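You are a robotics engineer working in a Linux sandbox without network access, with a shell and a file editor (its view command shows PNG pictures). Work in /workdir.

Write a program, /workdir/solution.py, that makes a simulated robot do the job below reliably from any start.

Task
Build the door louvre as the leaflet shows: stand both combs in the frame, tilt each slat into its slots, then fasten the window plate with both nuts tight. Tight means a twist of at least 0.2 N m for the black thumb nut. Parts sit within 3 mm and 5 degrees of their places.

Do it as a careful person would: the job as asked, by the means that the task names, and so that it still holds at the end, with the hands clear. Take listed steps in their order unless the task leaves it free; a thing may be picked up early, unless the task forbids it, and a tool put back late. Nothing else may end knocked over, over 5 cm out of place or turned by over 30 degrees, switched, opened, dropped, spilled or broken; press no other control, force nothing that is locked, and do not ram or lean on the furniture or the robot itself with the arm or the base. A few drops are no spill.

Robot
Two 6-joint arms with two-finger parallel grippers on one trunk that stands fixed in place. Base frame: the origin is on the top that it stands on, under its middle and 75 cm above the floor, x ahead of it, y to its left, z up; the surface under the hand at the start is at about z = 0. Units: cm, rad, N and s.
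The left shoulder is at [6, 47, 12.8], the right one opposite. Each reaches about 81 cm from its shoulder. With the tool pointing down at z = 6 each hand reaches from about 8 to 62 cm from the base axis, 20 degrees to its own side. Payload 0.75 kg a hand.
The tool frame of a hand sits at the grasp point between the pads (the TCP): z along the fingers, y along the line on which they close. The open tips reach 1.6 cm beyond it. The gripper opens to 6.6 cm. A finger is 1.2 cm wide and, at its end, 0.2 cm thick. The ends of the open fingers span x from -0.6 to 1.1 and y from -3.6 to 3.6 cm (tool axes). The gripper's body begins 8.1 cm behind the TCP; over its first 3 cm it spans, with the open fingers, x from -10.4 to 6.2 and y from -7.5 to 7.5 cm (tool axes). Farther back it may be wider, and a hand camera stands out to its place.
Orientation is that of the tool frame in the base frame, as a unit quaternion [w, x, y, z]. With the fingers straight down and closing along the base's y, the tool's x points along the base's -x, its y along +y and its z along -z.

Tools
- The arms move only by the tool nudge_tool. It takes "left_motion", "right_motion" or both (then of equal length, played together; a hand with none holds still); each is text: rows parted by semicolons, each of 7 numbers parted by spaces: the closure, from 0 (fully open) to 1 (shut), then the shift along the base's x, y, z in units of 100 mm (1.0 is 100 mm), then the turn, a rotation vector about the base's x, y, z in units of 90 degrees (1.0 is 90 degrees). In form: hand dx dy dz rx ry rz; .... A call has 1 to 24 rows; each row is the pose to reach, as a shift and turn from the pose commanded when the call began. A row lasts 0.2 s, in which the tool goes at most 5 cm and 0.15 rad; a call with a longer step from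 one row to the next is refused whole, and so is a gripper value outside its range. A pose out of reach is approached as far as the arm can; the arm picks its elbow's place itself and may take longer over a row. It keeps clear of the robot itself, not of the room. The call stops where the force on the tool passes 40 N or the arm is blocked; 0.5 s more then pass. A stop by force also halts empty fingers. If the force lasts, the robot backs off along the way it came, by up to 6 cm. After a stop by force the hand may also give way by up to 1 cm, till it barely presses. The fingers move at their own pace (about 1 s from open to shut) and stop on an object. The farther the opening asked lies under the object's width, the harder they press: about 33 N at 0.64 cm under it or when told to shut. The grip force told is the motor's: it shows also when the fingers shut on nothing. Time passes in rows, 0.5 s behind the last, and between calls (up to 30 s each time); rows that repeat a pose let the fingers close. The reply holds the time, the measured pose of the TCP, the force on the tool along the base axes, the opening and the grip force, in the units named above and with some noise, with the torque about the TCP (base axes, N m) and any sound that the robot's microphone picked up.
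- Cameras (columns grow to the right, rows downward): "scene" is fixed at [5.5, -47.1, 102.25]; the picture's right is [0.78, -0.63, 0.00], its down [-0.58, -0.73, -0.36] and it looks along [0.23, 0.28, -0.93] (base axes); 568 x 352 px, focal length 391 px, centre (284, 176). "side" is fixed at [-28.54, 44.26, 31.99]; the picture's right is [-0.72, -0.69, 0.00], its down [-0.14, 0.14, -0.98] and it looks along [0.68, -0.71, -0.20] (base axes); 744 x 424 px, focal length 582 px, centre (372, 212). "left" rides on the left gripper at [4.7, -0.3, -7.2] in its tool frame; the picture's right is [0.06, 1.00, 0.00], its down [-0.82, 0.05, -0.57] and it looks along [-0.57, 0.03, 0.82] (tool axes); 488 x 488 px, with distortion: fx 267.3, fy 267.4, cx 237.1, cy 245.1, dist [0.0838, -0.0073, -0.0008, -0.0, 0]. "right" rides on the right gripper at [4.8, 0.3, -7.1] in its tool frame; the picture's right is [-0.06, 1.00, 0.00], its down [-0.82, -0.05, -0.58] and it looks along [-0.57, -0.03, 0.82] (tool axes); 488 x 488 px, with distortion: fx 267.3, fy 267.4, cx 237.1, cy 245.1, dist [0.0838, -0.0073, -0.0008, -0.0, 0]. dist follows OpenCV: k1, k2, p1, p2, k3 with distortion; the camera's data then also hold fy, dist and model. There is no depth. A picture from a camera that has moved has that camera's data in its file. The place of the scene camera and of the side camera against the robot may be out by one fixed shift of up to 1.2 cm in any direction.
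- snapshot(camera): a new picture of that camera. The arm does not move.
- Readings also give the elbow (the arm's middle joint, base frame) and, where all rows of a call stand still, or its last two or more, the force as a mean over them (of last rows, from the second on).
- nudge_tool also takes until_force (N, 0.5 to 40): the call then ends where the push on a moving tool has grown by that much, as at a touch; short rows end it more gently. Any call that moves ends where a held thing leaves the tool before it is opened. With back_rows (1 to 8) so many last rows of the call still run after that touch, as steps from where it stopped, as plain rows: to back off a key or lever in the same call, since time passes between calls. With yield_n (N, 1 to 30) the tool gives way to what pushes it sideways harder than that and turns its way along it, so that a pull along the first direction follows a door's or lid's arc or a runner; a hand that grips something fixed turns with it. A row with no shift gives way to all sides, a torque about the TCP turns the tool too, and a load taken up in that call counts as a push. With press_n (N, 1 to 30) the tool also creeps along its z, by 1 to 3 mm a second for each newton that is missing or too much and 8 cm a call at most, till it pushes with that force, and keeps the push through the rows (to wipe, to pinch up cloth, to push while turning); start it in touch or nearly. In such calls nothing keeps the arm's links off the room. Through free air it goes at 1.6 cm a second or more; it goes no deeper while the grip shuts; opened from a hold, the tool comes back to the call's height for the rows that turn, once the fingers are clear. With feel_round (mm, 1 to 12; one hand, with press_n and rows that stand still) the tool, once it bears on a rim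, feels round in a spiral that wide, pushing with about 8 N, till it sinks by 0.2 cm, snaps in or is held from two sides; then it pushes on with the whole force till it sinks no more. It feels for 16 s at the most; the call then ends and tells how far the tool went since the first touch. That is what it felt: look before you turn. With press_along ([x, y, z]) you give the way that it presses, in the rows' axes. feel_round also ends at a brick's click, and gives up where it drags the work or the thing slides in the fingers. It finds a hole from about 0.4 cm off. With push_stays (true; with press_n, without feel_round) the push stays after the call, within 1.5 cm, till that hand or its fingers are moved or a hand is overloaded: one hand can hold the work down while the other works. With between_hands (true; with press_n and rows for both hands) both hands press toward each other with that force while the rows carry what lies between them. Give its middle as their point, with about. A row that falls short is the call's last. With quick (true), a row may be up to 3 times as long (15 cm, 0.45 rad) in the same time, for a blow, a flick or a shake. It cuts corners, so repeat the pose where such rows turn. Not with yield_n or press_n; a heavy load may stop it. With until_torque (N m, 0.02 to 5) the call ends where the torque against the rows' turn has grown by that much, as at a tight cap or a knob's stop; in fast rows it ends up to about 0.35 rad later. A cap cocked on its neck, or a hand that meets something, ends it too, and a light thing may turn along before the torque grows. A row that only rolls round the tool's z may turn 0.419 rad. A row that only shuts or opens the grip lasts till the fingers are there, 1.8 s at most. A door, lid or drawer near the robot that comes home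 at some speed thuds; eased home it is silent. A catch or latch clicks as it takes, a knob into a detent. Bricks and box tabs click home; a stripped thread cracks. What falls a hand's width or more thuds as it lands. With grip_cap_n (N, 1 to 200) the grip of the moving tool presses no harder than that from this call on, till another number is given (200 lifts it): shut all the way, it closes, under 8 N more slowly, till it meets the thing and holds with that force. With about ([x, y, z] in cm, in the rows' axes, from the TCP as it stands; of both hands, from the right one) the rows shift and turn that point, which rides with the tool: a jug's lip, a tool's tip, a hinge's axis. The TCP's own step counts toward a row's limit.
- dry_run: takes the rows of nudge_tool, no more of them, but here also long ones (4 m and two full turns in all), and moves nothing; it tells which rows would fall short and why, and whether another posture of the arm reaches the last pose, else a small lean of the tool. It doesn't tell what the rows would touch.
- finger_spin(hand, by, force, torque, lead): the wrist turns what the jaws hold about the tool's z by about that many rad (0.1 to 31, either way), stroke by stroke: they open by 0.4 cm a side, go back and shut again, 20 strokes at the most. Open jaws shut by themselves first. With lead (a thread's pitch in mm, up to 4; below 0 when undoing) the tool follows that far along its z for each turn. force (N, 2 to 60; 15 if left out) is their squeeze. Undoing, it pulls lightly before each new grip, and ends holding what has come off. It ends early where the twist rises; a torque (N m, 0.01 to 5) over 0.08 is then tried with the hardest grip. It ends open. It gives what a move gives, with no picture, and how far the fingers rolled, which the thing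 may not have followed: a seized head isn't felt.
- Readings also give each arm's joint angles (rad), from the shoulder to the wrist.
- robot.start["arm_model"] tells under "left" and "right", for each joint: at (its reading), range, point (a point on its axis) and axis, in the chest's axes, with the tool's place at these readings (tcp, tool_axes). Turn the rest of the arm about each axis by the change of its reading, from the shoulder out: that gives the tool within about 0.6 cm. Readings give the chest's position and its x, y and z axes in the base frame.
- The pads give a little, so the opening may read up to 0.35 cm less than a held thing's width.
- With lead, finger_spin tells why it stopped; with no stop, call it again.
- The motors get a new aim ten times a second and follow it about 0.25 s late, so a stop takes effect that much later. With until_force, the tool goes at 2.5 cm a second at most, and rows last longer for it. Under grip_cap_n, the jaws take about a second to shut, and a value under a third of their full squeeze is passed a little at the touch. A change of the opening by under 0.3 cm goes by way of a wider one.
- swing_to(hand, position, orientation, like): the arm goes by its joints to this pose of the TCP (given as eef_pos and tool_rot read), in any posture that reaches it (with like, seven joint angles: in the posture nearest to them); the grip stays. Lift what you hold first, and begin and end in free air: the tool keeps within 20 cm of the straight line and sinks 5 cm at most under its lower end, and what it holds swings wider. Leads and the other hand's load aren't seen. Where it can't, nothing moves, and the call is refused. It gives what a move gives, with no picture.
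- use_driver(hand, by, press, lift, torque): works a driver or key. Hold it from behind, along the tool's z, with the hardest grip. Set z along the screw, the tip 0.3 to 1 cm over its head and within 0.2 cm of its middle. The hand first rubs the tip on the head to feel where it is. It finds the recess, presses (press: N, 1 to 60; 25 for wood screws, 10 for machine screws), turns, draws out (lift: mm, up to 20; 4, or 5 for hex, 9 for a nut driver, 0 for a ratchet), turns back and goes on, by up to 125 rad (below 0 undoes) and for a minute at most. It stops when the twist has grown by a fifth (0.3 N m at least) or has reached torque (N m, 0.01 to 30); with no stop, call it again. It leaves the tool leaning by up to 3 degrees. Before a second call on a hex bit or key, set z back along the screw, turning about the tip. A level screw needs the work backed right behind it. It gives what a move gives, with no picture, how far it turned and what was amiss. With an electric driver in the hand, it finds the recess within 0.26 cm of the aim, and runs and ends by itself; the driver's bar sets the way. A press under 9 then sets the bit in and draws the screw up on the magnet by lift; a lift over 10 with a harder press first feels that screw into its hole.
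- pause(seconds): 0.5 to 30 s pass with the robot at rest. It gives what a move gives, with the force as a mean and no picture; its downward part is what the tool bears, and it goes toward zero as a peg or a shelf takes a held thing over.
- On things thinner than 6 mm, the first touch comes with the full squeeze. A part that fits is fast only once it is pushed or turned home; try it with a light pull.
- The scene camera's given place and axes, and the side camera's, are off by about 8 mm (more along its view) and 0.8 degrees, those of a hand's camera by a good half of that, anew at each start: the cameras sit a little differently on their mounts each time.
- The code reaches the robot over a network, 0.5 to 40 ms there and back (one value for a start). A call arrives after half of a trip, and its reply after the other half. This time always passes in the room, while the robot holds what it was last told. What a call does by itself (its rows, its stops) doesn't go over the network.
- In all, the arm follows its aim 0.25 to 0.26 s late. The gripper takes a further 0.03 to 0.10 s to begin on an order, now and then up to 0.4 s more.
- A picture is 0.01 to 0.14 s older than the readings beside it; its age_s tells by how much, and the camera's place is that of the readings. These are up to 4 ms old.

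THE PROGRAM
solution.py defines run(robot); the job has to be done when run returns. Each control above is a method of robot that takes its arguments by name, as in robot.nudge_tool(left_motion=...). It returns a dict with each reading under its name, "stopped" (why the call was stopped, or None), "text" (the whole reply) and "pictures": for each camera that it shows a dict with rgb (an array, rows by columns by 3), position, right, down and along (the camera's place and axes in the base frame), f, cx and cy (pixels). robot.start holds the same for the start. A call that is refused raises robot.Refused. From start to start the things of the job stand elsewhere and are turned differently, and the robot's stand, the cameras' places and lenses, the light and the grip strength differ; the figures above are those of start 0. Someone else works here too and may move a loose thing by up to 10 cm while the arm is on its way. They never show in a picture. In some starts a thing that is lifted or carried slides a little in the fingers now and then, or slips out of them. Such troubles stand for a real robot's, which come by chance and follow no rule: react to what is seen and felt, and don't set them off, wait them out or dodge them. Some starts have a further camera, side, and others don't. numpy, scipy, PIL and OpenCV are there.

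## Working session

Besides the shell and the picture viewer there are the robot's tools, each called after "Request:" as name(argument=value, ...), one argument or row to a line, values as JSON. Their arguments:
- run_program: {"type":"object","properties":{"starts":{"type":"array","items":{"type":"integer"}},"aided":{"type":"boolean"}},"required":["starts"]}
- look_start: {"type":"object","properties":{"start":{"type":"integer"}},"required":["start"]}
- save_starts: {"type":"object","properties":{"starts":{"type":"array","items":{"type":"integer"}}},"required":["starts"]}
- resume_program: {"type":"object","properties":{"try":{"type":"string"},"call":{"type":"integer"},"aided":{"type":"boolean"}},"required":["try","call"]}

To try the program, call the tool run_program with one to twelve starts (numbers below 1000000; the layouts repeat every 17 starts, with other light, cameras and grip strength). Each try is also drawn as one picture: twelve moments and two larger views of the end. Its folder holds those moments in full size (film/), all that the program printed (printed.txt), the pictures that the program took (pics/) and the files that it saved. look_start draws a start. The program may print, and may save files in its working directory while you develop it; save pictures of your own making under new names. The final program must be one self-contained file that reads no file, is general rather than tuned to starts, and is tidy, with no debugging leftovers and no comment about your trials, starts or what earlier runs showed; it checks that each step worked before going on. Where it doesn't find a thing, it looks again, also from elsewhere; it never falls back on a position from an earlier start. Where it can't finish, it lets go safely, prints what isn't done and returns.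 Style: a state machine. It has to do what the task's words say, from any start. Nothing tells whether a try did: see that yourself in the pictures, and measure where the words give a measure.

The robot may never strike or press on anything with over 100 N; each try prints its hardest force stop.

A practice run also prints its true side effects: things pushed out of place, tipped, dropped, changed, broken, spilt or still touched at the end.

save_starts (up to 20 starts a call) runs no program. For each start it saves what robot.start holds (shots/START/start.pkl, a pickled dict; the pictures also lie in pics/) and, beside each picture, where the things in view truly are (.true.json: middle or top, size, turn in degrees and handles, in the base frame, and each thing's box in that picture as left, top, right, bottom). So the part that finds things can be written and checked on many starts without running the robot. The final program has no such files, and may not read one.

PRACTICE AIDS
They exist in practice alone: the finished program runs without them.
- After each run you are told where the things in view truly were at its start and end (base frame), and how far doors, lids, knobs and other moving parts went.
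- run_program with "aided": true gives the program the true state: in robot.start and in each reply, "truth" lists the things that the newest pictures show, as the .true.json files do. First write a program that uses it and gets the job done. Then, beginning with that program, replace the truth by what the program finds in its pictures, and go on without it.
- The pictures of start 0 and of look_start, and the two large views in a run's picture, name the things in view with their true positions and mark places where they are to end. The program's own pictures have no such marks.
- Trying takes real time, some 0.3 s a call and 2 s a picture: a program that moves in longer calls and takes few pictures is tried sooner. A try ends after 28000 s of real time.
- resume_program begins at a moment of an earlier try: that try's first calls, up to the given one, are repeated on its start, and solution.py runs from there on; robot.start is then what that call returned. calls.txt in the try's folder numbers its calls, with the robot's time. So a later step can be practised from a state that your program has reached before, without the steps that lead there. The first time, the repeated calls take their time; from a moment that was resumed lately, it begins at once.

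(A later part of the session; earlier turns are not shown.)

Request:
run_program(
  starts=[78,86,87,88,89,90,91,92],
  aided=true,
)

```text
start 78: the program ran to its end; ended at 1208 s after 688 calls; force stops 0; side effects: none; picture: runs/029_start78/film.png
truly, at the start (base frame, cm): comb plate middle [25.0, -24.5, 2.9], turned -90.0 degrees; comb plate middle [36.2, -59.0, 2.9], turned 0.0 degrees; louvre slat middle [43.6, -6.5, 2.8], turned -90.0 degrees; louvre slat middle [29.8, -6.5, 2.8], turned -90.0 degrees; louvre slat middle [43.6, -0.3, 2.8], turned -90.0 degrees; louvre slat middle [29.8, -0.3, 2.8], turned -90.0 degrees; louvre slat middle [43.6, 5.9, 2.8], turned -90.0 degrees; louvre slat middle [29.8, 5.9, 2.8], turned -90.0 degrees; louvre slat middle [43.6, 12.1, 2.8], turned -90.0 degrees; louvre slat middle [29.8, 12.1, 2.8], turned -90.0 degrees; louvre slat middle [31.2, -24.5, 2.8], turned 0.0 degrees; small window plate middle [36.2, -47.3, 2.8], turned 0.0 degrees; black thumb nut middle [19.7, -23.7, 0.8], turned -137.0 degrees; black thumb nut middle [15.5, -14.0, 0.8], turned -94.0 degrees; green kitting board middle [36.2, -24.5, 1.4], turned -90.0 degrees; louvre frame middle [42.4, -24.5, 4.3], turned -90.0 degrees
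truly, at the end (base frame, cm): comb plate middle [47.1, -24.7, 3.8], turned -90.0 degrees; comb plate middle [37.6, -24.7, 3.8], turned -90.0 degrees; louvre slat middle [42.3, -16.4, 4.4], turned -90.0 degrees; louvre slat middle [42.3, -20.7, 4.4], turned -90.0 degrees; louvre slat middle [42.4, -22.9, 4.4], turned 90.0 degrees; louvre slat middle [42.4, -25.0, 4.4], turned 90.0 degrees; louvre slat middle [42.3, -27.2, 4.4], turned -90.0 degrees; louvre slat middle [42.4, -29.3, 4.4], turned -90.0 degrees; louvre slat middle [42.4, -31.5, 4.4], turned 90.0 degrees; louvre slat middle [42.4, -33.6, 4.4], turned 90.0 degrees; louvre slat middle [42.4, -18.6, 4.4], turned -90.0 degrees; small window plate middle [42.2, -24.7, 6.1], turned 90.0 degrees; black thumb nut middle [42.3, -12.8, 6.9], turned -161.0 degrees; black thumb nut middle [42.3, -36.4, 6.9], turned -106.0 degrees; green kitting board middle [36.2, -24.5, 1.4], turned -90.0 degrees; louvre frame middle [42.3, -24.6, 4.3], turned -90.0 degrees
INJECT comb right pick at [ 21.4 -23.    9.5] w 0.0
Setback in relay: a move was stopped
INJECT slat right pick at [26.1 -6.1 15.3] w 0.0
Setback in relay: a move was stopped
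INJECT shove
Setback in pick: no hand can take the part as it lies
INJECT slat right pick at [ 28.7 -23.9   8.1] w 0.0
Setback in relay: a move was stopped
INJECT shove
Setback in pick: no hand can take the part as it lies
INJECT slat left pick at [ 27.2 -11.   13.3] w 0.0
Setback in hand_over: a move was stopped
INJECT slat left pick at [19.6 -5.5 12.1] w 0.0
Setback in hand_over: a move was stopped
INJECT slat left pick at [25.8 -5.7 11.1] w 0.0
Setback in hand_over: a move was stopped
INJECT slat left pick at [ 26.1 -10.3  13.9] w 0.0
Setback in hand_over: a move was stopped
INJECT window plate right pick at [ 41.6 -38.6  10.4] w 0.0
Setback in lay: a move was stopped
INJECT thumb nut right pick at [ 23.5 -20.1   8.8] w 0.0
Setback in thread: a move was stopped
INJECT shove
Setback in pick: no hand can take the part as it lies
INJECT thumb nut right pick at [ 20.8 -15.6   7.4] w 0.0
Setback in thread: a move was stopped
Setback in thread: the nut did not go over the stud
The louvre is built and both nuts are tight.
END 688 1208.5 2291.512749195099

start 86: the program ran to its end; ended at 270 s after 97 calls; force stops 0; side effects: none; picture: runs/029_start86/film.png
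truly, at the start (base frame, cm): comb plate middle [25.0, -24.5, 2.9], turned -90.0 degrees; comb plate middle [36.2, -59.0, 2.9], turned 0.0 degrees; louvre slat middle [43.6, -6.5, 2.8], turned -90.0 degrees; louvre slat middle [29.8, -6.5, 2.8], turned -90.0 degrees; louvre slat middle [43.6, -0.3, 2.8], turned -90.0 degrees; louvre slat middle [29.8, -0.3, 2.8], turned -90.0 degrees; louvre slat middle [43.6, 5.9, 2.8], turned -90.0 degrees; louvre slat middle [29.8, 5.9, 2.8], turned -90.0 degrees; louvre slat middle [43.6, 12.1, 2.8], turned -90.0 degrees; louvre slat middle [29.8, 12.1, 2.8], turned -90.0 degrees; louvre slat middle [31.2, -24.5, 2.8], turned 0.0 degrees; small window plate middle [36.2, -47.3, 2.8], turned 0.0 degrees; black thumb nut middle [20.4, -0.9, 1.0], turned 56.0 degrees; black thumb nut middle [15.3, -24.5, 0.8], turned -23.0 degrees; louvre frame middle [42.4, -24.5, 4.3], turned -90.0 degrees; green kitting board middle [36.2, -24.5, 1.4], turned -90.0 degrees
truly, at the end (base frame, cm): comb plate middle [19.0, -41.6, 0.2], turned -89.0 degrees; comb plate middle [36.2, -59.0, 2.9], turned 0.0 degrees; louvre slat middle [43.6, -6.5, 2.8], turned -90.0 degrees; louvre slat middle [29.8, -6.5, 2.8], turned -90.0 degrees; louvre slat middle [43.6, -0.3, 2.8], turned -90.0 degrees; louvre slat middle [29.8, -0.3, 2.8], turned -90.0 degrees; louvre slat middle [43.6, 5.9, 2.8], turned -90.0 degrees; louvre slat middle [29.8, 5.9, 2.8], turned -90.0 degrees; louvre slat middle [43.6, 12.1, 2.8], turned -90.0 degrees; louvre slat middle [29.8, 12.1, 2.8], turned -90.0 degrees; louvre slat middle [31.2, -24.5, 2.8], turned 0.0 degrees; small window plate middle [36.2, -47.3, 2.8], turned 0.0 degrees; black thumb nut middle [20.4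, -0.9, 1.0], turned 56.0 degrees; black thumb nut middle [12.1, -24.9, 0.8], turned -111.0 degrees; green kitting board middle [36.2, -24.5, 1.4], turned -90.0 degrees; louvre frame middle [42.4, -24.5, 4.3], turned -90.0 degrees
INJECT comb right pick at [ 20.1 -22.4  10. ] w 0.0
Setback in relay: a move was stopped
Setback in pick: no hand can take the part as it lies
Setback in relay: a move was stopped
Setback in pick: no hand can take the part as it lies
Setback in pick: no hand can take the part as it lies
Setback in pick: no hand can take the part as it lies
Setback in pick: no hand can take the part as it lies
Setback in pick: no hand can take the part as it lies
Setback in pick: no hand can take the part as it lies
Setback in pick: no hand can take the part as it lies
Not done: 2 x comb, 9 x slat, 1 x window plate, 2 x thumb nut
END 97 270.1 505.19862484931946

start 87: the program ran to its end; ended at 1422 s after 775 calls; force stops 0; side effects: none; picture: runs/029_start87/film.png
truly, at the start (base frame, cm): comb plate middle [25.0, -24.5, 2.9], turned -90.0 degrees; comb plate middle [36.2, -59.0, 2.9], turned 0.0 degrees; louvre slat middle [43.6, -6.5, 2.8], turned -90.0 degrees; louvre slat middle [29.8, -6.5, 2.8], turned -90.0 degrees; louvre slat middle [43.6, -0.3, 2.8], turned -90.0 degrees; louvre slat middle [29.8, -0.3, 2.8], turned -90.0 degrees; louvre slat middle [43.6, 5.9, 2.8], turned -90.0 degrees; louvre slat middle [29.8, 5.9, 2.8], turned -90.0 degrees; louvre slat middle [43.6, 12.1, 2.8], turned -90.0 degrees; louvre slat middle [29.8, 12.1, 2.8], turned -90.0 degrees; louvre slat middle [31.2, -24.5, 2.8], turned 0.0 degrees; small window plate middle [36.2, -47.3, 2.8], turned 0.0 degrees; black thumb nut middle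 [20.2, -42.9, 0.8], turned -169.0 degrees; black thumb nut middle [18.0, -18.0, 0.8], turned -65.0 degrees; green kitting board middle [36.2, -24.5, 1.4], turned -90.0 degrees; louvre frame middle [42.4, -24.5, 4.3], turned -90.0 degrees
truly, at the end (base frame, cm): comb plate middle [47.1, -24.6, 3.8], turned -90.0 degrees; comb plate middle [37.5, -24.6, 3.8], turned -90.0 degrees; louvre slat middle [42.2, -16.4, 4.4], turned -90.0 degrees; louvre slat middle [42.2, -20.7, 4.4], turned 90.0 degrees; louvre slat middle [42.2, -22.8, 4.4], turned -90.0 degrees; louvre slat middle [42.4, -25.0, 4.4], turned -90.0 degrees; louvre slat middle [42.3, -27.1, 4.4], turned -90.0 degrees; louvre slat middle [42.3, -29.3, 4.4], turned 90.0 degrees; louvre slat middle [42.4, -31.4, 4.4], turned -90.0 degrees; louvre slat middle [42.4, -33.6, 4.4], turned 90.0 degrees; louvre slat middle [42.3, -18.5, 4.4], turned 90.0 degrees; small window plate middle [42.3, -24.6, 6.1], turned 90.0 degrees; black thumb nut middle [42.3, -36.4, 6.9], turned 144.0 degrees; black thumb nut middle [42.3, -12.8, 6.9], turned -90.0 degrees; green kitting board middle [36.2, -24.5, 1.4], turned -90.0 degrees; louvre frame middle [42.3, -24.6, 4.3], turned -90.0 degrees
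INJECT comb right pick at [ 15.8 -13.7  14.3] w 0.0
Setback in relay: a move was stopped
Setback in pick: the part is not where it was
Setback in relay: a move was stopped
INJECT comb right hand_over at [ 37.  -22.5  12.4] w 0.0
Setback in stand: a move was stopped
Setback in pick: the fingers did not close on the part
INJECT slat right pick at [30.2 -5.1  9.7] w 0.0
Setback in relay: a move was stopped
INJECT shove
Setback in pick: no hand can take the part as it lies
Setback in pick: no hand can take the part as it lies
INJECT slat left pick at [15.2 -9.6 12.5] w 0.0
Setback in hand_over: a move was stopped
INJECT slat left pick at [29.8 -3.9  8.5] w 0.0
Setback in hand_over: a move was stopped
Setback in pick: no hand can take the part as it lies
Setback in show: a move was stopped
Setback in show: a move was stopped
Setback in show: a move was stopped
Setback in show: a move was stopped
Setback in show: a move was stopped
INJECT slat right pick at [ 12.3 -12.    7.5] w 0.0
Setback in relay: a move was stopped
INJECT slat left pick at [26.8  9.8  8. ] w 0.0
Setback in hand_over: a move was stopped
INJECT window plate right pick at [ 43.1 -30.1  11.6] w 0.0
Setback in lay: a move was stopped
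Setback in pick: no hand can take the part as it lies
INJECT thumb nut right pick at [ 34.6 -37.5   9. ] w 0.0
Setback in thread: a move was stopped
INJECT shove
Setback in pick: no hand can take the part as it lies
The louvre is built and both nuts are tight.
END 775 1421.6 2781.7669112682343

start 88: the program ran to its end; ended at 1515 s after 709 calls; force stops 0; side effects: none; picture: runs/029_start88/film.png
truly, at the start (base frame, cm): comb plate middle [25.0, -24.5, 2.9], turned -90.0 degrees; comb plate middle [36.2, -59.0, 2.9], turned 0.0 degrees; louvre slat middle [43.6, -6.5, 2.8], turned -90.0 degrees; louvre slat middle [29.8, -6.5, 2.8], turned -90.0 degrees; louvre slat middle [43.6, -0.3, 2.8], turned -90.0 degrees; louvre slat middle [29.8, -0.3, 2.8], turned -90.0 degrees; louvre slat middle [43.6, 5.9, 2.8], turned -90.0 degrees; louvre slat middle [29.8, 5.9, 2.8], turned -90.0 degrees; louvre slat middle [43.6, 12.1, 2.8], turned -90.0 degrees; louvre slat middle [29.8, 12.1, 2.8], turned -90.0 degrees; louvre slat middle [31.2, -24.5, 2.8], turned 0.0 degrees; small window plate middle [36.2, -47.3, 2.8], turned 0.0 degrees; black thumb nut middle [16.8, -16.3, 0.8], turned -49.0 degrees; black thumb nut middle [30.3, -14.7, 2.0], turned 68.0 degrees; louvre frame middle [42.4, -24.5, 4.3], turned -90.0 degrees; green kitting board middle [36.2, -24.5, 1.4], turned -90.0 degrees
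truly, at the end (base frame, cm): comb plate middle [47.2, -24.5, 3.8], turned -90.0 degrees; comb plate middle [37.7, -24.5, 3.8], turned -90.0 degrees; louvre slat middle [42.5, -16.2, 4.4], turned -90.0 degrees; louvre slat middle [42.4, -20.5, 4.4], turned 90.0 degrees; louvre slat middle [42.4, -22.7, 4.4], turned -90.0 degrees; louvre slat middle [42.5, -24.8, 4.4], turned 90.0 degrees; louvre slat middle [42.5, -27.0, 4.4], turned -90.0 degrees; louvre slat middle [42.5, -29.1, 4.4], turned 90.0 degrees; louvre slat middle [42.4, -31.3, 4.4], turned -90.0 degrees; louvre slat middle [42.5, -33.4, 4.4], turned 90.0 degrees; louvre slat middle [42.5, -18.4, 4.4], turned 90.0 degrees; small window plate middle [42.5, -24.5, 6.1], turned -90.0 degrees; black thumb nut middle [42.1, -12.3, 7.6], turned 122.0 degrees; black thumb nut middle [30.8, -13.5, 2.0], turned 61.0 degrees; green kitting board middle [36.2, -24.5, 1.4], turned -90.0 degrees; louvre frame middle [42.4, -24.5, 4.3], turned -90.0 degrees
INJECT comb right pick at [ 25.  -24.4   8.8] w 0.0
Setback in relay: a move was stopped
INJECT shove
Setback in pick: no hand can take the part as it lies
Setback in relay: a move was stopped
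Setback in hand_over: the part does not show in the fingers
Setback in hand_over: the part does not show in the fingers
Setback in set_down: a move was stopped
INJECT comb right pick at [ 29.2 -15.   13.8] w 0.0
Setback in relay: a move was stopped
Setback in pick: no hand can take the part as it lies
Setback in pick: no hand can take the part as it lies
Setback in pick: the part is not where it was
Setback in pick: the fingers did not close on the part
Setback in pick: the part is not where it was
Setback in pick: no hand can take the part as it lies
Setback in pick: no hand can take the part as it lies
INJECT slat left pick at [30.9 -1.8  8. ] w 0.0
Setback in hand_over: a move was stopped
Setback in show: a move was stopped
Setback in show: a move was stopped
Setback in show: a move was stopped
Setback in show: a move was stopped
INJECT slat left pick at [35.   5.6  7.6] w 0.0
Setback in hand_over: a move was stopped
Setback in pick: no hand can take the part as it lies
Setback in pick: no hand can take the part as it lies
INJECT window plate right pick at [ 40.8 -40.3  10.3] w 0.0
Setback in lay: a move was stopped
INJECT shove
Setback in pick: no hand can take the part as it lies
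Setback in thread: a move was stopped
Setback in check: the part is not in its seat
Setback in pick: the part is not where it was
Setback in check: the part is not in its seat
Setback in check: the part is not in its seat
Setback in pick: the part is not where it was
Setback in search: the thumb nut is nowhere to be seen
Setback in pick: the part is not where it was
Setback in check: the part is not in its seat
Not done: 2 x thumb nut
END 709 1515.0 2671.083951473236

start 89: the program ran to its end; ended at 1287 s after 680 calls; force stops 1, the hardest at 44 N; side effects: none; picture: runs/029_start89/film.png
truly, at the start (base frame, cm): comb plate middle [25.0, -24.5, 2.9], turned -90.0 degrees; comb plate middle [36.2, -59.0, 2.9], turned 0.0 degrees; louvre slat middle [43.6, -6.5, 2.8], turned -90.0 degrees; louvre slat middle [29.8, -6.5, 2.8], turned -90.0 degrees; louvre slat middle [43.6, -0.3, 2.8], turned -90.0 degrees; louvre slat middle [29.8, -0.3, 2.8], turned -90.0 degrees; louvre slat middle [43.6, 5.9, 2.8], turned -90.0 degrees; louvre slat middle [29.8, 5.9, 2.8], turned -90.0 degrees; louvre slat middle [43.6, 12.1, 2.8], turned -90.0 degrees; louvre slat middle [29.8, 12.1, 2.8], turned -90.0 degrees; louvre slat middle [31.2, -24.5, 2.8], turned 0.0 degrees; small window plate middle [36.2, -47.3, 2.8], turned 0.0 degrees; black thumb nut middle [20.3, 0.1, 0.8], turned -83.0 degrees; black thumb nut middle [31.9, -15.1, 2.0], turned 167.0 degrees; louvre frame middle [42.4, -24.5, 4.3], turned -90.0 degrees; green kitting board middle [36.2, -24.5, 1.4], turned -90.0 degrees
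truly, at the end (base frame, cm): comb plate middle [47.1, -24.6, 3.8], turned -90.0 degrees; comb plate middle [37.6, -24.5, 3.8], turned -90.0 degrees; louvre slat middle [42.3, -16.3, 4.4], turned -90.0 degrees; louvre slat middle [42.4, -29.2, 4.4], turned -90.0 degrees; louvre slat middle [42.4, -22.7, 4.4], turned -90.0 degrees; louvre slat middle [42.4, -20.6, 4.4], turned -90.0 degrees; louvre slat middle [42.4, -27.0, 4.4], turned 90.0 degrees; louvre slat middle [42.4, -24.9, 4.4], turned -90.0 degrees; louvre slat middle [42.4, -31.3, 4.4], turned -90.0 degrees; louvre slat middle [42.4, -33.5, 4.4], turned 90.0 degrees; louvre slat middle [42.4, -18.4, 4.4], turned -90.0 degrees; small window plate middle [42.4, -24.5, 6.1], turned 90.0 degrees; black thumb nut middle [42.3, -12.7, 6.9], turned -164.0 degrees; black thumb nut middle [42.3, -36.3, 6.9], turned 129.0 degrees; green kitting board middle [36.2, -24.5, 1.4], turned -90.0 degrees; louvre frame middle [42.3, -24.5, 4.3], turned -90.0 degrees
INJECT comb right pick at [ 29.7 -15.8  13.7] w 0.0
Setback in relay: a move was stopped
INJECT slat right pick at [28.6 -6.6 11.5] w 0.0
Setback in relay: a move was stopped
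INJECT slat right pick at [ 20.5 -18.8   8.6] w 0.0
Setback in relay: a move was stopped
INJECT slat left pick at [ 24.9 -12.2  12.9] w 0.0
Setback in hand_over: a move was stopped
Setback in pick: no hand can take the part as it lies
Setback in pick: no hand can take the part as it lies
Setback in pick: no hand can take the part as it lies
Setback in show: a move was stopped
INJECT slat left pick at [25.8 -7.5 10. ] w 0.0
Setback in hand_over: a move was stopped
Setback in pick: the part is not where it was
INJECT slat left pick at [24.9 -9.  11.7] w 0.0
Setback in hand_over: a move was stopped
Setback in pick: the part is not where it was
INJECT slat left pick at [27.3 -3.6  9.7] w 0.0
Setback in hand_over: a move was stopped
INJECT thumb nut right pick at [38.7 -9.1 10. ] w 0.0
Setback in thread: a move was stopped
The louvre is built and both nuts are tight.
END 680 1287.3 2402.7567019462585

start 90: the program ran to its end; ended at 1092 s after 637 calls; force stops 0; side effects: none; picture: runs/029_start90/film.png
truly, at the start (base frame, cm): comb plate middle [25.0, -24.5, 2.9], turned -90.0 degrees; comb plate middle [36.2, -59.0, 2.9], turned 0.0 degrees; louvre slat middle [43.6, -6.5, 2.8], turned -90.0 degrees; louvre slat middle [29.8, -6.5, 2.8], turned -90.0 degrees; louvre slat middle [43.6, -0.3, 2.8], turned -90.0 degrees; louvre slat middle [29.8, -0.3, 2.8], turned -90.0 degrees; louvre slat middle [43.6, 5.9, 2.8], turned -90.0 degrees; louvre slat middle [29.8, 5.9, 2.8], turned -90.0 degrees; louvre slat middle [43.6, 12.1, 2.8], turned -90.0 degrees; louvre slat middle [29.8, 12.1, 2.8], turned -90.0 degrees; louvre slat middle [31.2, -24.5, 2.8], turned 0.0 degrees; small window plate middle [36.2, -47.3, 2.8], turned 0.0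 degrees; black thumb nut middle [17.0, -23.6, 0.8], turned -37.0 degrees; black thumb nut middle [16.9, -34.7, 0.8], turned 91.0 degrees; louvre frame middle [42.4, -24.5, 4.3], turned -90.0 degrees; green kitting board middle [36.2, -24.5, 1.4], turned -90.0 degrees
truly, at the end (base frame, cm): comb plate middle [47.1, -24.5, 3.8], turned -90.0 degrees; comb plate middle [37.6, -24.5, 3.8], turned -90.0 degrees; louvre slat middle [42.4, -16.3, 4.4], turned -90.0 degrees; louvre slat middle [42.4, -20.6, 4.4], turned 90.0 degrees; louvre slat middle [42.4, -22.7, 4.4], turned 90.0 degrees; louvre slat middle [42.4, -24.9, 4.4], turned 90.0 degrees; louvre slat middle [42.3, -27.0, 4.4], turned -90.0 degrees; louvre slat middle [42.4, -29.2, 4.4], turned 90.0 degrees; louvre slat middle [42.4, -31.3, 4.4], turned -90.0 degrees; louvre slat middle [42.4, -33.5, 4.4], turned 90.0 degrees; louvre slat middle [42.4, -18.4, 4.4], turned -90.0 degrees; small window plate middle [42.4, -24.5, 6.1], turned -90.0 degrees; black thumb nut middle [42.3, -12.7, 6.9], turned -78.0 degrees; black thumb nut middle [42.3, -36.3, 6.9], turned 32.0 degrees; green kitting board middle [36.2, -24.5, 1.4], turned -90.0 degrees; louvre frame middle [42.3, -24.5, 4.3], turned -90.0 degrees
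INJECT comb right pick at [ 36.  -40.5   9.7] w 0.0
Setback in relay: a move was stopped
INJECT slat right pick at [ 27.2 -23.2   7.6] w 0.0
Setback in relay: a move was stopped
Setback in pick: no hand can take the part as it lies
INJECT slat left pick at [20.7 -6.7  7.8] w 0.0
Setback in hand_over: a move was stopped
INJECT slat left pick at [33.8 -3.3  8.3] w 0.0
Setback in hand_over: a move was stopped
INJECT slat left pick at [ 26.2 -11.8  13.8] w 0.0
Setback in hand_over: a move was stopped
INJECT slat left pick at [21.2 -1.5  8.8] w 0.0
Setback in hand_over: a move was stopped
INJECT window plate right pick at [ 42.5 -34.4  10.9] w 0.0
Setback in lay: a move was stopped
INJECT thumb nut right pick at [ 40.4 -12.7  10.5] w 0.0
Setback in thread: a move was stopped
Setback in check: the part is not in its seat
INJECT thumb nut right pick at [ 27.4 -30.8   8.9] w 0.0
Setback in thread: a move was stopped
The louvre is built and both nuts are tight.
END 637 1092.4 2154.0659160614014

start 91: the program ran to its end; ended at 1080 s after 623 calls; force stops 0; side effects: none; picture: runs/029_start91/film.png
truly, at the start (base frame, cm): comb plate middle [25.0, -24.5, 2.9], turned -90.0 degrees; comb plate middle [36.2, -59.0, 2.9], turned 0.0 degrees; louvre slat middle [43.6, -6.5, 2.8], turned -90.0 degrees; louvre slat middle [29.8, -6.5, 2.8], turned -90.0 degrees; louvre slat middle [43.6, -0.3, 2.8], turned -90.0 degrees; louvre slat middle [29.8, -0.3, 2.8], turned -90.0 degrees; louvre slat middle [43.6, 5.9, 2.8], turned -90.0 degrees; louvre slat middle [29.8, 5.9, 2.8], turned -90.0 degrees; louvre slat middle [43.6, 12.1, 2.8], turned -90.0 degrees; louvre slat middle [29.8, 12.1, 2.8], turned -90.0 degrees; louvre slat middle [31.2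, -24.5, 2.8], turned 0.0 degrees; small window plate middle [36.2, -47.3, 2.8], turned 0.0 degrees; black thumb nut middle [14.9, -24.3, 0.8], turned 153.0 degrees; black thumb nut middle [17.2, -34.9, 0.8], turned -26.0 degrees; louvre frame middle [42.4, -24.5, 4.3], turned -90.0 degrees; green kitting board middle [36.2, -24.5, 1.4], turned -90.0 degrees
truly, at the end (base frame, cm): comb plate middle [47.1, -24.6, 3.8], turned -90.0 degrees; comb plate middle [37.6, -24.6, 3.8], turned -90.0 degrees; louvre slat middle [42.3, -16.3, 4.4], turned -90.0 degrees; louvre slat middle [42.4, -20.6, 4.4], turned -90.0 degrees; louvre slat middle [42.3, -22.8, 4.4], turned -90.0 degrees; louvre slat middle [42.4, -24.9, 4.4], turned -90.0 degrees; louvre slat middle [42.3, -27.1, 4.4], turned -90.0 degrees; louvre slat middle [42.3, -29.2, 4.4], turned 90.0 degrees; louvre slat middle [42.4, -31.4, 4.4], turned -90.0 degrees; louvre slat middle [42.4, -33.5, 4.4], turned -90.0 degrees; louvre slat middle [42.4, -18.5, 4.4], turned -90.0 degrees; small window plate middle [42.4, -24.5, 6.1], turned 90.0 degrees; black thumb nut middle [42.3, -12.7, 6.9], turned 126.0 degrees; black thumb nut middle [42.3, -36.3, 6.9], turned -74.0 degrees; green kitting board middle [36.2, -24.5, 1.4], turned -90.0 degrees; louvre frame middle [42.3, -24.5, 4.3], turned -90.0 degrees
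INJECT slat right pick at [ 27.3 -22.8   7.6] w 0.0
Setback in relay: a move was stopped
Setback in pick: a move was stopped
INJECT slat left pick at [ 19.  -10.2  14.2] w 0.0
Setback in hand_over: a move was stopped
INJECT slat left pick at [ 24.  -10.4  13.6] w 0.0
Setback in hand_over: a move was stopped
INJECT slat left pick at [27.1  4.3  8.1] w 0.0
Setback in hand_over: a move was stopped
INJECT slat left pick at [19.5 -0.4 10.3] w 0.0
Setback in hand_over: a move was stopped
Setback in pick: the fingers did not close on the part
INJECT window plate right pick at [ 39.1 -43.8   9.7] w 0.0
Setback in lay: a move was stopped
INJECT shove
Setback in pick: no hand can take the part as it lies
INJECT thumb nut right pick at [ 37.4 -34.1  10.4] w 0.0
Setback in thread: a move was stopped
Setback in pick: the part is not where it was
The louvre is built and both nuts are tight.
END 623 1079.8 2159.2583105564117

start 92: the program ran to its end; ended at 1316 s after 619 calls; force stops 5, the hardest at 48 N; side effects: none; picture: runs/029_start92/film.png
truly, at the start (base frame, cm): comb plate middle [25.0, -24.5, 2.9], turned -90.0 degrees; comb plate middle [36.2, -59.0, 2.9], turned 0.0 degrees; louvre slat middle [43.6, -6.5, 2.8], turned -90.0 degrees; louvre slat middle [29.8, -6.5, 2.8], turned -90.0 degrees; louvre slat middle [43.6, -0.3, 2.8], turned -90.0 degrees; louvre slat middle [29.8, -0.3, 2.8], turned -90.0 degrees; louvre slat middle [43.6, 5.9, 2.8], turned -90.0 degrees; louvre slat middle [29.8, 5.9, 2.8], turned -90.0 degrees; louvre slat middle [43.6, 12.1, 2.8], turned -90.0 degrees; louvre slat middle [29.8, 12.1, 2.8], turned -90.0 degrees; louvre slat middle [31.2, -24.5, 2.8], turned 0.0 degrees; small window plate middle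 [36.2, -47.3, 2.8], turned 0.0 degrees; black thumb nut middle [17.9, -9.2, 0.8], turned -99.0 degrees; black thumb nut middle [31.2, -34.5, 2.0], turned -90.0 degrees; louvre frame middle [42.4, -24.5, 4.3], turned -90.0 degrees; green kitting board middle [36.2, -24.5, 1.4], turned -90.0 degrees
truly, at the end (base frame, cm): comb plate middle [47.2, -24.5, 3.8], turned -90.0 degrees; comb plate middle [37.6, -24.5, 3.8], turned -90.0 degrees; louvre slat middle [42.5, -16.2, 4.4], turned -90.0 degrees; louvre slat middle [42.5, -20.5, 4.4], turned -90.0 degrees; louvre slat middle [42.4, -22.7, 4.4], turned 90.0 degrees; louvre slat middle [42.5, -24.8, 4.4], turned 90.0 degrees; louvre slat middle [42.5, -27.0, 4.4], turned -90.0 degrees; louvre slat middle [8.7, -7.2, 0.1], turned -136.0 degrees; louvre slat middle [43.6, 12.1, 2.8], turned -90.0 degrees; louvre slat middle [29.8, 12.1, 2.8], turned -90.0 degrees; louvre slat middle [42.4, -18.4, 4.4], turned 90.0 degrees; small window plate middle [36.2, -47.3, 2.8], turned 0.0 degrees; black thumb nut middle [18.4, -8.4, 0.8], turned 60.0 degrees; black thumb nut middle [32.4, -35.1, 2.0], turned -112.0 degrees; green kitting board middle [36.2, -24.5, 1.4], turned -90.0 degrees; louvre frame middle [42.4, -24.5, 4.3], turned -90.0 degrees
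INJECT comb right pick at [ 19.2 -23.2   9.6] w 0.0
Setback in relay: a move was stopped
INJECT comb right pick at [ 32.1 -28.5  11.3] w 0.0
Setback in relay: a move was stopped
Setback in pick: the fingers did not close on the part
Setback in pick: the fingers did not close on the part
Setback in pick: the fingers did not close on the part
Setback in pick: the fingers did not close on the part
Setback in stand: the comb caught on the frame
Setback in pick: no hand can take the part as it lies
Setback in pick: no hand can take the part as it lies
Setback in pick: the fingers did not close on the part
Setback in search: the slat is nowhere to be seen
Setback in pick: no hand can take the part as it lies
INJECT slat left pick at [ 22.8 -11.6  14.2] w 0.0
Setback in hand_over: a move was stopped
Setback in hand_over: a move was stopped
Setback in pick: the fingers did not close on the part
Setback in pick: the fingers did not close on the part
Setback in pick: no hand can take the part as it lies
Setback in pick: the fingers did not close on the part
Setback in pick: the fingers did not close on the part
Setback in pick: the fingers did not close on the part
Setback in pick: the fingers did not close on the part
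Setback in pick: the fingers did not close on the part
INJECT slat left pick at [10.2 -8.  13. ] w 0.0
Setback in hand_over: a move was stopped
Not done: 3 x slat, 1 x window plate, 2 x thumb nut
END 619 1315.9 2354.9597277641296
```

```bash
cd /workdir/runs; grep -l PYERR 029*/log.txt; cd 029_start86; grep "== [srhp]\|find\|grasp\|Setb\|push\|INJ\|SAYS" log.txt | cut -c1-230 | tail -90
```

```text
== survey call 0 t 0 real 5 steps left 14
== pick call 14 t 16 real 35 steps left 14
  17  20.9 push  r [-0.18  0.04 -0.11 -0.13  0.73 -0.17] F [1.1 0.9 1. ] w 5.7
           grasp   right 4.4 [ 25.  -24.5   2.8] y89 p0 r0 tip [ 25.   -24.54   1.84] z [ 0. -0. -1.]
== relay call 19 t 24 real 46 steps left 14
INJECT comb right pick at [ 20.1 -22.4  10. ] w 0.0
Setback in relay: a move was stopped
== recover call 22 t 28 real 50 steps left 14
  24  30.2 push  r [ 0.41  0.37  0.51  0.51 -0.74 -0.24] F [-1.4  0.8 -2. ] w 0.61
== search call 24 t 30 real 52 steps left 14
           find    1 5s ['0.41 [ 21.  -24.2   1. ] y88 p0 r21'] TRUE comb plate [20.9, -24.2, 1.0] y-91.0 t22
           find    2 10s ['0.85 [ 21.  -24.2   1.1] y88 p0 r21'] TRUE comb plate [20.9, -24.2, 1.0] y-91.0 t22
== pick call 30 t 42 real 82 steps left 14
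Setback in pick: no hand can take the part as it lies
== shove call 30 t 42 real 82 steps left 14
  33  61.1 push  r [0.11 0.16 0.09 0.28 0.05 0.01] F [ 0.6  2.3 -1.2] w 0.0
  34  62.5 push  r [ 0.06  0.    0.11  0.21 -0.27 -0.2 ] F [-0.1  0.  -0.3] w 0.0
== search call 34 t 62 real 104 steps left 14
           find    1 11s ['0.39 [ 20.3 -25.3   0.9] y89 p0 r19'] TRUE comb plate [20.3, -25.3, 0.9] y-90.0 t19
           find    2 8s ['0.82 [ 20.3 -25.3   0.9] y89 p0 r19'] TRUE comb plate [20.3, -25.3, 0.9] y-90.0 t19
== pick call 38 t 70 real 136 steps left 14
           find    3 15s ['1.19 [ 20.3 -25.3   0.9] y89 p0 r19'] TRUE comb plate [20.3, -25.3, 0.9] y-90.0 t19
  41  93.4 push  r [-0.09 -0.08  0.36 -0.19 -0.15 -0.13] F [-7.4 -6.1 28. ] w 5.68
           grasp   right 4.4 [ 20.3 -25.3   0.9] y89 p0 r19 tip [ 20.49 -23.16   0.1 ] z [ 0.22 -0.   -0.98]
== relay call 43 t 96 real 178 steps left 14
  SAYS 44 nudge_tool stopped in row 3 (right hand): the held thing left the tool; the commanded pose is now the measured one | stopped= stopped in row 3 (right hand): the held thing left the tool; the commanded pose 
Setback in relay: a move was stopped
== recover call 44 t 98 real 180 steps left 14
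  46 100.1 push  r [ 0.14  0.25  0.3   0.84 -0.66  0.16] F [-0.2 -0.7 -3. ] w 0.61
== search call 46 t 100 real 183 steps left 14
           find    1 5s ['0.34 [ 19.  -25.1   0.1] y91 p0 r0'] TRUE comb plate [19.0, -25.1, 0.2] y-88.0 t0
           find    2 13s ['0.66 [ 19.  -25.1   0.1] y91 p0 r0'] TRUE comb plate [19.0, -25.1, 0.2] y-88.0 t0
== pick call 52 t 111 real 216 steps left 14
Setback in pick: no hand can take the part as it lies
== shove call 52 t 111 real 216 steps left 14
  55 127.0 push  r [ 0.01  0.3   0.12  0.44 -0.03  0.34] F [ 1.   3.4 -0.7] w 0.0
  56 128.3 push  r [ 0.14  0.02 -0.06 -0.1  -0.27 -0.16] F [-0.4  0.1 -2.1] w 0.0
== search call 56 t 128 real 237 steps left 14
           find    1 9s ['0.41 [ 18.9 -28.2   0.1] y90 p0 r0'] TRUE comb plate [18.9, -28.2, 0.2] y-89.0 t0
           find    2 15s ['0.76 [ 18.9 -28.3   0.1] y90 p0 r0'] TRUE comb plate [18.9, -28.2, 0.2] y-89.0 t0
== pick call 60 t 137 real 273 steps left 14
Setback in pick: no hand can take the part as it lies
== shove call 60 t 137 real 273 steps left 14
  63 154.9 push  r [ 0.01  0.2   0.2   0.32 -0.27  0.4 ] F [0.1 2.8 0.3] w 0.0
  64 156.2 push  r [-0.09 -0.05  0.19  0.19  0.05  0.03] F [ 0.2  0.2 -2.7] w 0.0
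== search call 64 t 156 real 294 steps left 14
           find    1 4s ['0.42 [ 18.9 -31.5   0.1] y90 p0 r0'] TRUE comb plate [18.9, -31.4, 0.2] y-89.0 t0
           find    2 10s ['0.81 [ 18.9 -31.4   0.1] y90 p0 r0'] TRUE comb plate [18.9, -31.4, 0.2] y-89.0 t0
== pick call 68 t 164 real 318 steps left 14
Setback in pick: no hand can take the part as it lies
== shove call 68 t 164 real 318 steps left 14
  71 180.2 push  r [-0.03  0.05  0.21  0.36 -0.08  0.1 ] F [ 0.4  3.2 -1.6] w 0.0
  72 181.5 push  r [ 0.07  0.04  0.16  0.38 -0.08 -0.1 ] F [-0.4  0.  -1.2] w 0.0
== search call 72 t 182 real 336 steps left 14
           find    1 6s ['0.42 [ 18.9 -34.7   0.1] y89 p0 r0'] TRUE comb plate [18.9, -34.7, 0.2] y-89.0 t0
           find    2 10s ['0.82 [ 18.9 -34.7   0.1] y90 p0 r0'] TRUE comb plate [18.9, -34.7, 0.2] y-89.0 t0
== pick call 76 t 190 real 360 steps left 14
Setback in pick: no hand can take the part as it lies
== shove call 76 t 190 real 360 steps left 14
  79 204.9 push  r [-0.01  0.13  0.19  0.6  -0.2   0.27] F [ 0.9  2.9 -0.1] w 0.0
  80 206.2 push  r [ 0.1  -0.04  0.26  0.34 -0.22 -0.25] F [ 0.  -0.1 -2.8] w 0.0
== search call 80 t 206 real 379 steps left 14
           find    1 6s ['0.41 [ 19.  -38.    0.1] y89 p0 r0'] TRUE comb plate [19.0, -38.0, 0.2] y-89.0 t0
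           find    2 13s ['0.75 [ 19.  -38.    0.1] y89 p0 r0'] TRUE comb plate [19.0, -38.0, 0.2] y-89.0 t0
== pick call 84 t 214 real 407 steps left 14
Setback in pick: no hand can take the part as it lies
== shove call 84 t 214 real 407 steps left 14
  87 232.3 push  r [-0.03  0.32  0.12  1.08 -0.15 -0.14] F [1.7 4.2 0.2] w 0.0
  88 233.7 push  r [ 0.17 -0.01 -0.    0.11 -0.52 -0.13] F [-0.2  0.3 -3.4] w 0.0
== search call 88 t 234 real 429 steps left 14
           find    1 5s ['0.41 [ 19.  -41.6   0.1] y90 p0 r0'] TRUE comb plate [19.0, -41.6, 0.2] y-89.0 t0
           find    2 10s ['0.80 [ 19.  -41.6   0.1] y90 p0 r0'] TRUE comb plate [19.0, -41.6, 0.2] y-89.0 t0
== pick call 92 t 242 real 459 steps left 14
Setback in pick: no hand can take the part as it lies
== shove call 92 t 242 real 459 steps left 14
== search call 92 t 242 real 459 steps left 14
           find    1 4s ['0.42 [ 19.1 -41.6   0.1] y90 p0 r0'] TRUE comb plate [19.0, -41.6, 0.2] y-89.0 t0
           find    2 14s ['0.86 [ 19.1 -41.6   0.1] y90 p0 r0'] TRUE comb plate [19.0, -41.6, 0.2] y-89.0 t0
== pick call 96 t 259 real 496 steps left 14
Setback in pick: no hand can take the part as it lies
```

```bash
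cd /workdir; cat src/50_grips.py; cat src/12_kit.py | sed -n 1,181p
```

```text
# ---------------------------------------------------------------------------------------------
# Grips: poses of the tool in a part's frame
# ---------------------------------------------------------------------------------------------

def edge_grip(at, depth=0.0, lean=0.0):
    """From the part's +z side, closing across its y, with the fingertips this far past its middle plane."""
    return shift(at) @ ry(lean) @ shift(z=-depth) @ DOWN @ shift(*-TIP)


def pinch(at, height, lean):
    """From the part's +y side, closing on its faces."""
    return shift(at, height) @ rz(lean) @ axes(-EX, -EZ, -EY) @ shift(*-TIP)


def wheel_grip(depth=0.0, lean=0.0):
    """Across a nut's wheel, whose middle then lies on the tool's axis."""
    return ry(lean) @ shift(z=TIP[2] - depth) @ DOWN


class Blade:
    """How a comb or a slat is handled.

    It is picked by its edges, held on edge by the left hand and pinched by the right one, which
    slides it down its own y into its seat. The grips hold for any of its flips. Leeway is how far
    the pinch may be off along y, entry how far from its seat the blade first meets the frame or
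    the combs.
    """

    def __init__(self, thickness, picks, hold, pinched, leeway, entry):
        self.thickness, self.picks, self.hold, self.held = thickness, picks, hold, rx(180) @ edge_grip(hold, 1.0)
        self.pinched, self.leeway, self.entry = pinched, leeway, entry


BLADES = {COMB: Blade(0.3, (0.05, -2.1, -4.25, -6.4, -8.55), 4.35, pinch(0, 0.2, 0), (-0.85, 0.85), 4.4),
          SLAT: Blade(0.2, (-1.0, -3.0, -3.6), 3.0, pinch(-1.7, 0.95, 15), (-0.55, 0.35), 3.7)}
BAR_GRIP = shift(0, np.mean(BAR)) @ edge_grip(-0.4)
FLIPS = {COMB: HALF_TURNS[:2], SLAT: HALF_TURNS, PLATE: HALF_TURNS}
WIDTHS = {COMB: 2 * COMB_HALF[1], SLAT: 2 * SLAT_HALF[1], PLATE: BAR[1] - BAR[0], NUT: 2 * NUT_RADIUS}


def pick_grips(shape, side):
    """The grips with which a hand may pick a part up, as (cost, grip, width, limits).

    The limits are the least room that the hand needs over the ground, and the least and the most
    depth that the fingertips go on from the grip.
    """
    width, leans, grips = WIDTHS[shape], (0, 12, -12, 24, -24), []
    if shape is NUT:
        return [(abs(lean) / 15 + 3 * (side == "left") - 5 * depth, rz(yaw) @ wheel_grip(depth, lean), width,
                 (0.3, 0, 0.65)) for yaw in range(0, 360, 15) for lean in range(-180, 180, 10) for depth in (0, -0.35)]
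    if shape is PLATE:
        places = [(0, flip @ shift(0, np.mean(BAR)), -0.4, 0) for flip in FLIPS[shape] if side == "right"]
    elif side == "left":
        places = [(abs(lean) / 60, flip @ rx(180), BLADES[shape].hold, lean) for flip in FLIPS[shape] for lean in leans]
    else:
        places = [(0.5 + abs(lean) / 60 + 0.1 * rank, flip, at, lean)
                  for flip in FLIPS[shape] for rank, at in enumerate(BLADES[shape].picks) for lean in leans]
        grips = [(cost + abs(lean) / 30, flip @ pinch(at, width / 2 - 0.6, lean), BLADES[shape].thickness, (0, 0, 0.4))
                 for cost, flip, at, lean in places]
    return grips + [(cost + abs(roll) / 14, face @ rx(roll) @ edge_grip(at, width / 2 * abs(roll) * DEG, lean), width,
                     (-0.5, 0.5, 0.5 if shape is PLATE else 1.0))
                    for cost, face, at, lean in places for roll in (0, 7, -7, 14, -14)]


def bite(grip, width, room, heights):
    """How well the worse fingertip gets hold of its edge, up to 1: by going on past it, or down to the ground."""
    past = carry(grip, fingertips(width))[:, 2] * np.sign(grip[2, 2]) + room
    return np.where(heights - room < 0.35, 1, np.minimum(past, 1)).min()


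def near_seat(shape):
    """The ways a part can sit in its seat or short of it, as (offset, covariance)."""
    if shape in BLADES:
        return [(shift(y=out), spread((0.1, 0.4, 0.05), (1, 1, 1 + out))) for out in range(4)]
    if shape is NUT:
        return [(shift(z=out), spread((0.05, 0.05, 0.3), (1, 1, 0.01))) for out in (0, 0.7)]
    perched = [shift(z=0.65) @ ry(3), shift(z=0.65) @ ry(-3), shift(z=1.3)]
    return [(shift(), spread(0.1, 0.5))] + [(offset, spread((0.3, 0.3, 0.2), (3, 1, 2))) for offset in perched]

# A comb's x runs to the right as the leaflet shows it, its y to the teeth. A slat's x runs along
# it, as does the plate's. The frame's origin is under its middle, with the yellow mark at -x.
COMB_HALF = (11.55, 2.2)
SLOTS, SLOT_PITCH, SLOT_LEAN = 9, 2.15, 50.0
SLOT_FOOT = np.array([-7.51, -0.18])
SLOT_WAY = np.array([-np.cos(SLOT_LEAN * DEG), np.sin(SLOT_LEAN * DEG)])
SLAT_HALF, TAB_HALF = (5.35, 1.8), 1.1
BAR = (4.0, 6.2)
GROOVE, FLOOR, WALL_TOP = 4.75, 0.4, 4.8
STUD, STUD_TOP = 11.8, 6.1
NUT_RADIUS, WHEEL, NUT_FOOT, THREADED = 1.29, 1.0, 1.0, 0.6
BOARD_HALF, BOARD_TOP, BLOCK_TOP = (14.42, 39.95), 1.2, 2.7

# Where the kitting board holds its parts, from its middle on the table.
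COMB_RESTS = [shift(-11.2, 0, 2.85) @ rz(-90), shift(0, -34.5, 2.85)]
SLAT_RESTS = [shift(-5.0, 0, 2.8) @ rz(90)] + [shift(x, 18.0 + 6.2 * row, 2.8)
                                               for row in range(4) for x in (-6.4, 7.4)]
PLATE_REST = shift(0, -22.8, 2.8)
FRAME_REST = shift(6.2, 0, BOARD_TOP)

# Where they belong in the frame, in the leaflet's order.
COMB_SEATS = [shift(x, 0, 2.6) @ axes(-EY, EZ, -EX) for x in (GROOVE, -GROOVE)]
SLAT_SEATS = [shift(0, 8.22 - SLOT_PITCH * slot, 3.26) @ rx(SLOT_LEAN) for slot in range(SLOTS)]
PLATE_SEAT = shift(z=WALL_TOP + 0.1) @ rz(90)
NUT_SEATS = [shift(0, y, WALL_TOP + 0.2 + NUT_FOOT) for y in (STUD, -STUD)]


def make_comb():
    length, height = COMB_HALF
    side = np.array([SLOT_WAY[1], -SLOT_WAY[0]]) * 0.16

    def rim(start, y):
        return start + SLOT_WAY * (y - start[1]) / SLOT_WAY[1]

    loop = [(-length, 0.4 - height), (0.3 - length, -height), (length - 0.3, -height),
            (length, 0.4 - height), (length, height)]
    for slot in reversed(range(SLOTS)):
        foot = SLOT_FOOT + (slot * SLOT_PITCH, 0)
        right, left = foot + side, foot - side
        loop += [rim(right, height) + (0.14, 0), rim(right, height - 0.3), right,
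                 left, rim(left, height - 0.51), rim(left, height) - (0.38, 0)]
    comb = Shape(blue=True)
    comb.prism([loop + [(-length, height)]], -0.15, 0.15)
    return comb


def make_slat():
    slat = Shape()
    slat.prism([fourfold([(5.35, 0.9), (5.15, 1.1), (4.5, 1.1), (4.5, 1.4), (4.1, 1.8)])],
               -0.1, 0.1, step=0.2)
    return slat


def make_plate():
    plate = Shape()
    rim = fourfold([(13.1, 3.0), (12.7, 3.4), (12.4, 3.4), (12.4, 4.8), (11.0, 4.8), (11.0, 5.6), (10.4, 6.2)])
    holes = [disc(x, 0, 0.35)[::-1] for x in (-STUD, STUD)]
    plate.prism([rim, box(-10, 10, -BAR[0], BAR[0])[::-1]] + holes, -0.1, 0.1)
    return plate


def make_frame():
    frame = Shape()
    frame.prism([box(-7, 7, -13.1, 13.1), box(-4.2, 4.2, -10.4, 10.4)[::-1]], 0, FLOOR, foot=False, step=0.4)
    mark = box(-6.8, -5.5, -4, 4)
    for a, b in zip(mark, mark[1:] + mark[:1]):
        frame.edge([*a, FLOOR], [*b, FLOOR], EZ, EZ)
    half, inner, outer = 6.2, 10.8, 12.8
    top = [(-half, inner)]
    for x in (-GROOVE, GROOVE):
        top += [(x - 0.38, inner), (x - 0.38, 11.6), (x + 0.38, 11.6), (x + 0.38, inner)]
    top += [(half, inner), (half, outer), (-half, outer)]
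    for end in (rz(0), rz(180)):
        def edge(*vectors):
            frame.edge(*carry(end, vectors), step=0.25)

        for a, b in zip(top, top[1:] + top[:1]):
            edge([*a, WALL_TOP], [*b, WALL_TOP], EZ, unit([b[1] - a[1], a[0] - b[0], 0]))
        for s in (-1, 1):
            edge([s * half, inner, FLOOR], [s * half, inner, WALL_TOP], s * EX, -EY)
            edge([s * half, outer, FLOOR], [s * half, outer, WALL_TOP], s * EX, EY)
            for x in (s * 0.19 - GROOVE, s * 0.19 + GROOVE):
                edge([x, inner, 1.0], [x, inner, WALL_TOP - 0.45], -EY, -s * EX)
        frame.prism([box(-half, half, inner, outer)], FLOOR, WALL_TOP, end, edges=False)
        frame.prism([disc(0, STUD, 0.3)], WALL_TOP, STUD_TOP, end, foot=False)
    return frame


def make_nut():
    nut = Shape()
    nut.prism([disc(0, 0, NUT_RADIUS, 32)], -WHEEL / 2, WHEEL / 2, step=0.25)
    nut.prism([disc(0, 0, 0.7, 20)], -NUT_FOOT, -WHEEL / 2, step=0.25)
    bore = disc(0, 0, 0.3, 12)
    for a, b in zip(bore, np.roll(bore, -1, 0)):
        for z, face in ((WHEEL / 2, EZ), (-NUT_FOOT, -EZ)):
            nut.edge([*a, z], [*b, z], face, face)
    return nut


def make_board():
    board = Shape()
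    x, y = BOARD_HALF
    board.prism([box(-x, x, -y, y)], 0, BOARD_TOP, step=1.0, foot=False)
    blocks = [(rest, 5.5, 1.2) for rest in COMB_RESTS] + [(rest, 2.5, 0.9) for rest in SLAT_RESTS]
    for rest, x, y in blocks + [(PLATE_REST @ shift(x), 0.6, 5.4) for x in (-7.0, 7.0)]:
        board.prism([box(-x, x, -y, y)], BOARD_TOP - rest[2, 3], BLOCK_TOP - rest[2, 3], rest, step=0.4, foot=False)
    return board


def make_marks():
    """The board's label and its foot: edges that are of no use to a fit, but belong to no loose part."""
    marks, (x, y) = Shape(), BOARD_HALF
    for loop, z in ((box(-14.28, -13.17, 24, 39), BOARD_TOP), (box(-x, x, -y, y), 0)):
        for a, b in zip(loop, loop[1:] + loop[:1]):
            marks.edge([*a, z], [*b, z], EZ, EZ, step=1.0)
    return marks


def make_leaflet():
    """The room that the leaflet may take up, leaning back behind the board."""
    leaflet = Shape()
    for back in np.arange(0, 12, 0.5):
        leaflet.prism([box(back + 16, 30, -20, 30)], 0, 2.3 * (back + 0.5), edges=False)
    return leaflet


COMB, SLAT, PLATE, NUT = make_comb(), make_slat(), make_plate(), make_nut()
FRAME, BOARD, MARKS, LEAFLET = make_frame(), make_board(), make_marks(), make_leaflet()
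NAMES = {COMB: "comb", SLAT: "slat", PLATE: "window plate", NUT: "thumb nut"}

# The fingers in the tool's frame: the middle of their tips, and hulls of one from its tip's inner face.
TIP = np.array([0.26, 0, 1.83])
FINGER_HULLS = ([(-0.5, 0, 0), (0.5, 0, 0), (0.5, 0.11, 0), (1.3, 2.15, -4.4), (1.45, 0.6, -5.4),
                 (-3.2, 0.7, -7.2), (-3.2, 2.6, -7.2), (1.4, 2.6, -7.2)],
                [(1.3, 0.5, -5.2), (1.3, 2.4, -5.2), (2.35, 0.55, -6.3), (2.35, 2.6, -6.3), (2.3, 0.55, -7.9),
                 (2.3, 2.6, -7.9), (-3.2, 0.7, -7.2), (-3.2, 2.6, -7.2), (-2, 0.7, -9.6), (-2, 4.5, -9.6)])


def on_finger(points, side, width):
    return (np.array(points, float) + (0, width / 2, 0)) * (1, side, 1) + TIP


def fingertips(width):
    return np.array([on_finger((0, 0, 0), side, width) for side in (-1, 1)])


def hand_points(width):
    """Points on the fingers, the gripper's body and the wrist."""
    finger = [(-3.2, 2.6, -7.2), (2.35, 2.6, -6.5)]
    for up in (0, 0.7, 1.4, 2.1, 3.2, 4.4):
        finger += [(-0.5 - 0.37 * up, y * up, -up) for y in (0.1, 0.36)] + [(0.5 + 0.18 * up, 0.1 + 0.46 * up, -up)]
    body = [(x, y, z) for x in np.linspace(-10.4, 6.2, 6) for y in np.linspace(-7.5, 7.5, 5) for z in (-8.1, -11.1)]
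    wrist = [(x, y, z) for x in (-3, 5) for y in (-3, 3) for z in (-15, -19)]
    return np.vstack([on_finger(finger, -1, width), on_finger(finger, 1, width), body, wrist])


def finger_edges(width):
    """The edges of both fingers that the hand's camera sees."""
    shape = Shape()
    for side in (-1, 1):
        for a, b, step in (((-0.5, 0, 0), (-1.99, 0.4, -4.0), 0.15), ((0.5, 0.11, 0), (0.96, 1.26, -2.5), 0.1),
                           ((-0.5, 0, 0), (0.5, 0, 0), 0.08)):
            shape.edge(*on_finger([a, b], side, width), -EZ, step=step)
    return shape


def block_fingers(view, mount, width):
    """Marks the pixels that a hand's fingers cover; mount is the camera's pose in that hand's frame."""
    mask = np.zeros_like(view.blocked)
    part = np.linspace(0, 1, 30)[None, :, None]
    for side in (-1, 1):
        for hull in FINGER_HULLS:
            points = carry(inv(mount), on_finger(hull, side, width))
            if points[:, 2].max() < 1:
                continue
            flat = cv2.convexHull((points[:, :2] / np.maximum(points[:, 2:], 0.3)).astype(np.float32))[:, 0]
            rim = (flat[:, None] * (1 - part) + np.roll(flat, -1, 0)[:, None] * part).reshape(-1, 2)
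            cv2.fillPoly(mask, [np.round(view.project(np.c_[rim, np.ones(len(rim))])).astype(np.int32)], 1)
    view.blocked |= cv2.dilate(mask, np.ones((7, 7), np.uint8))
```

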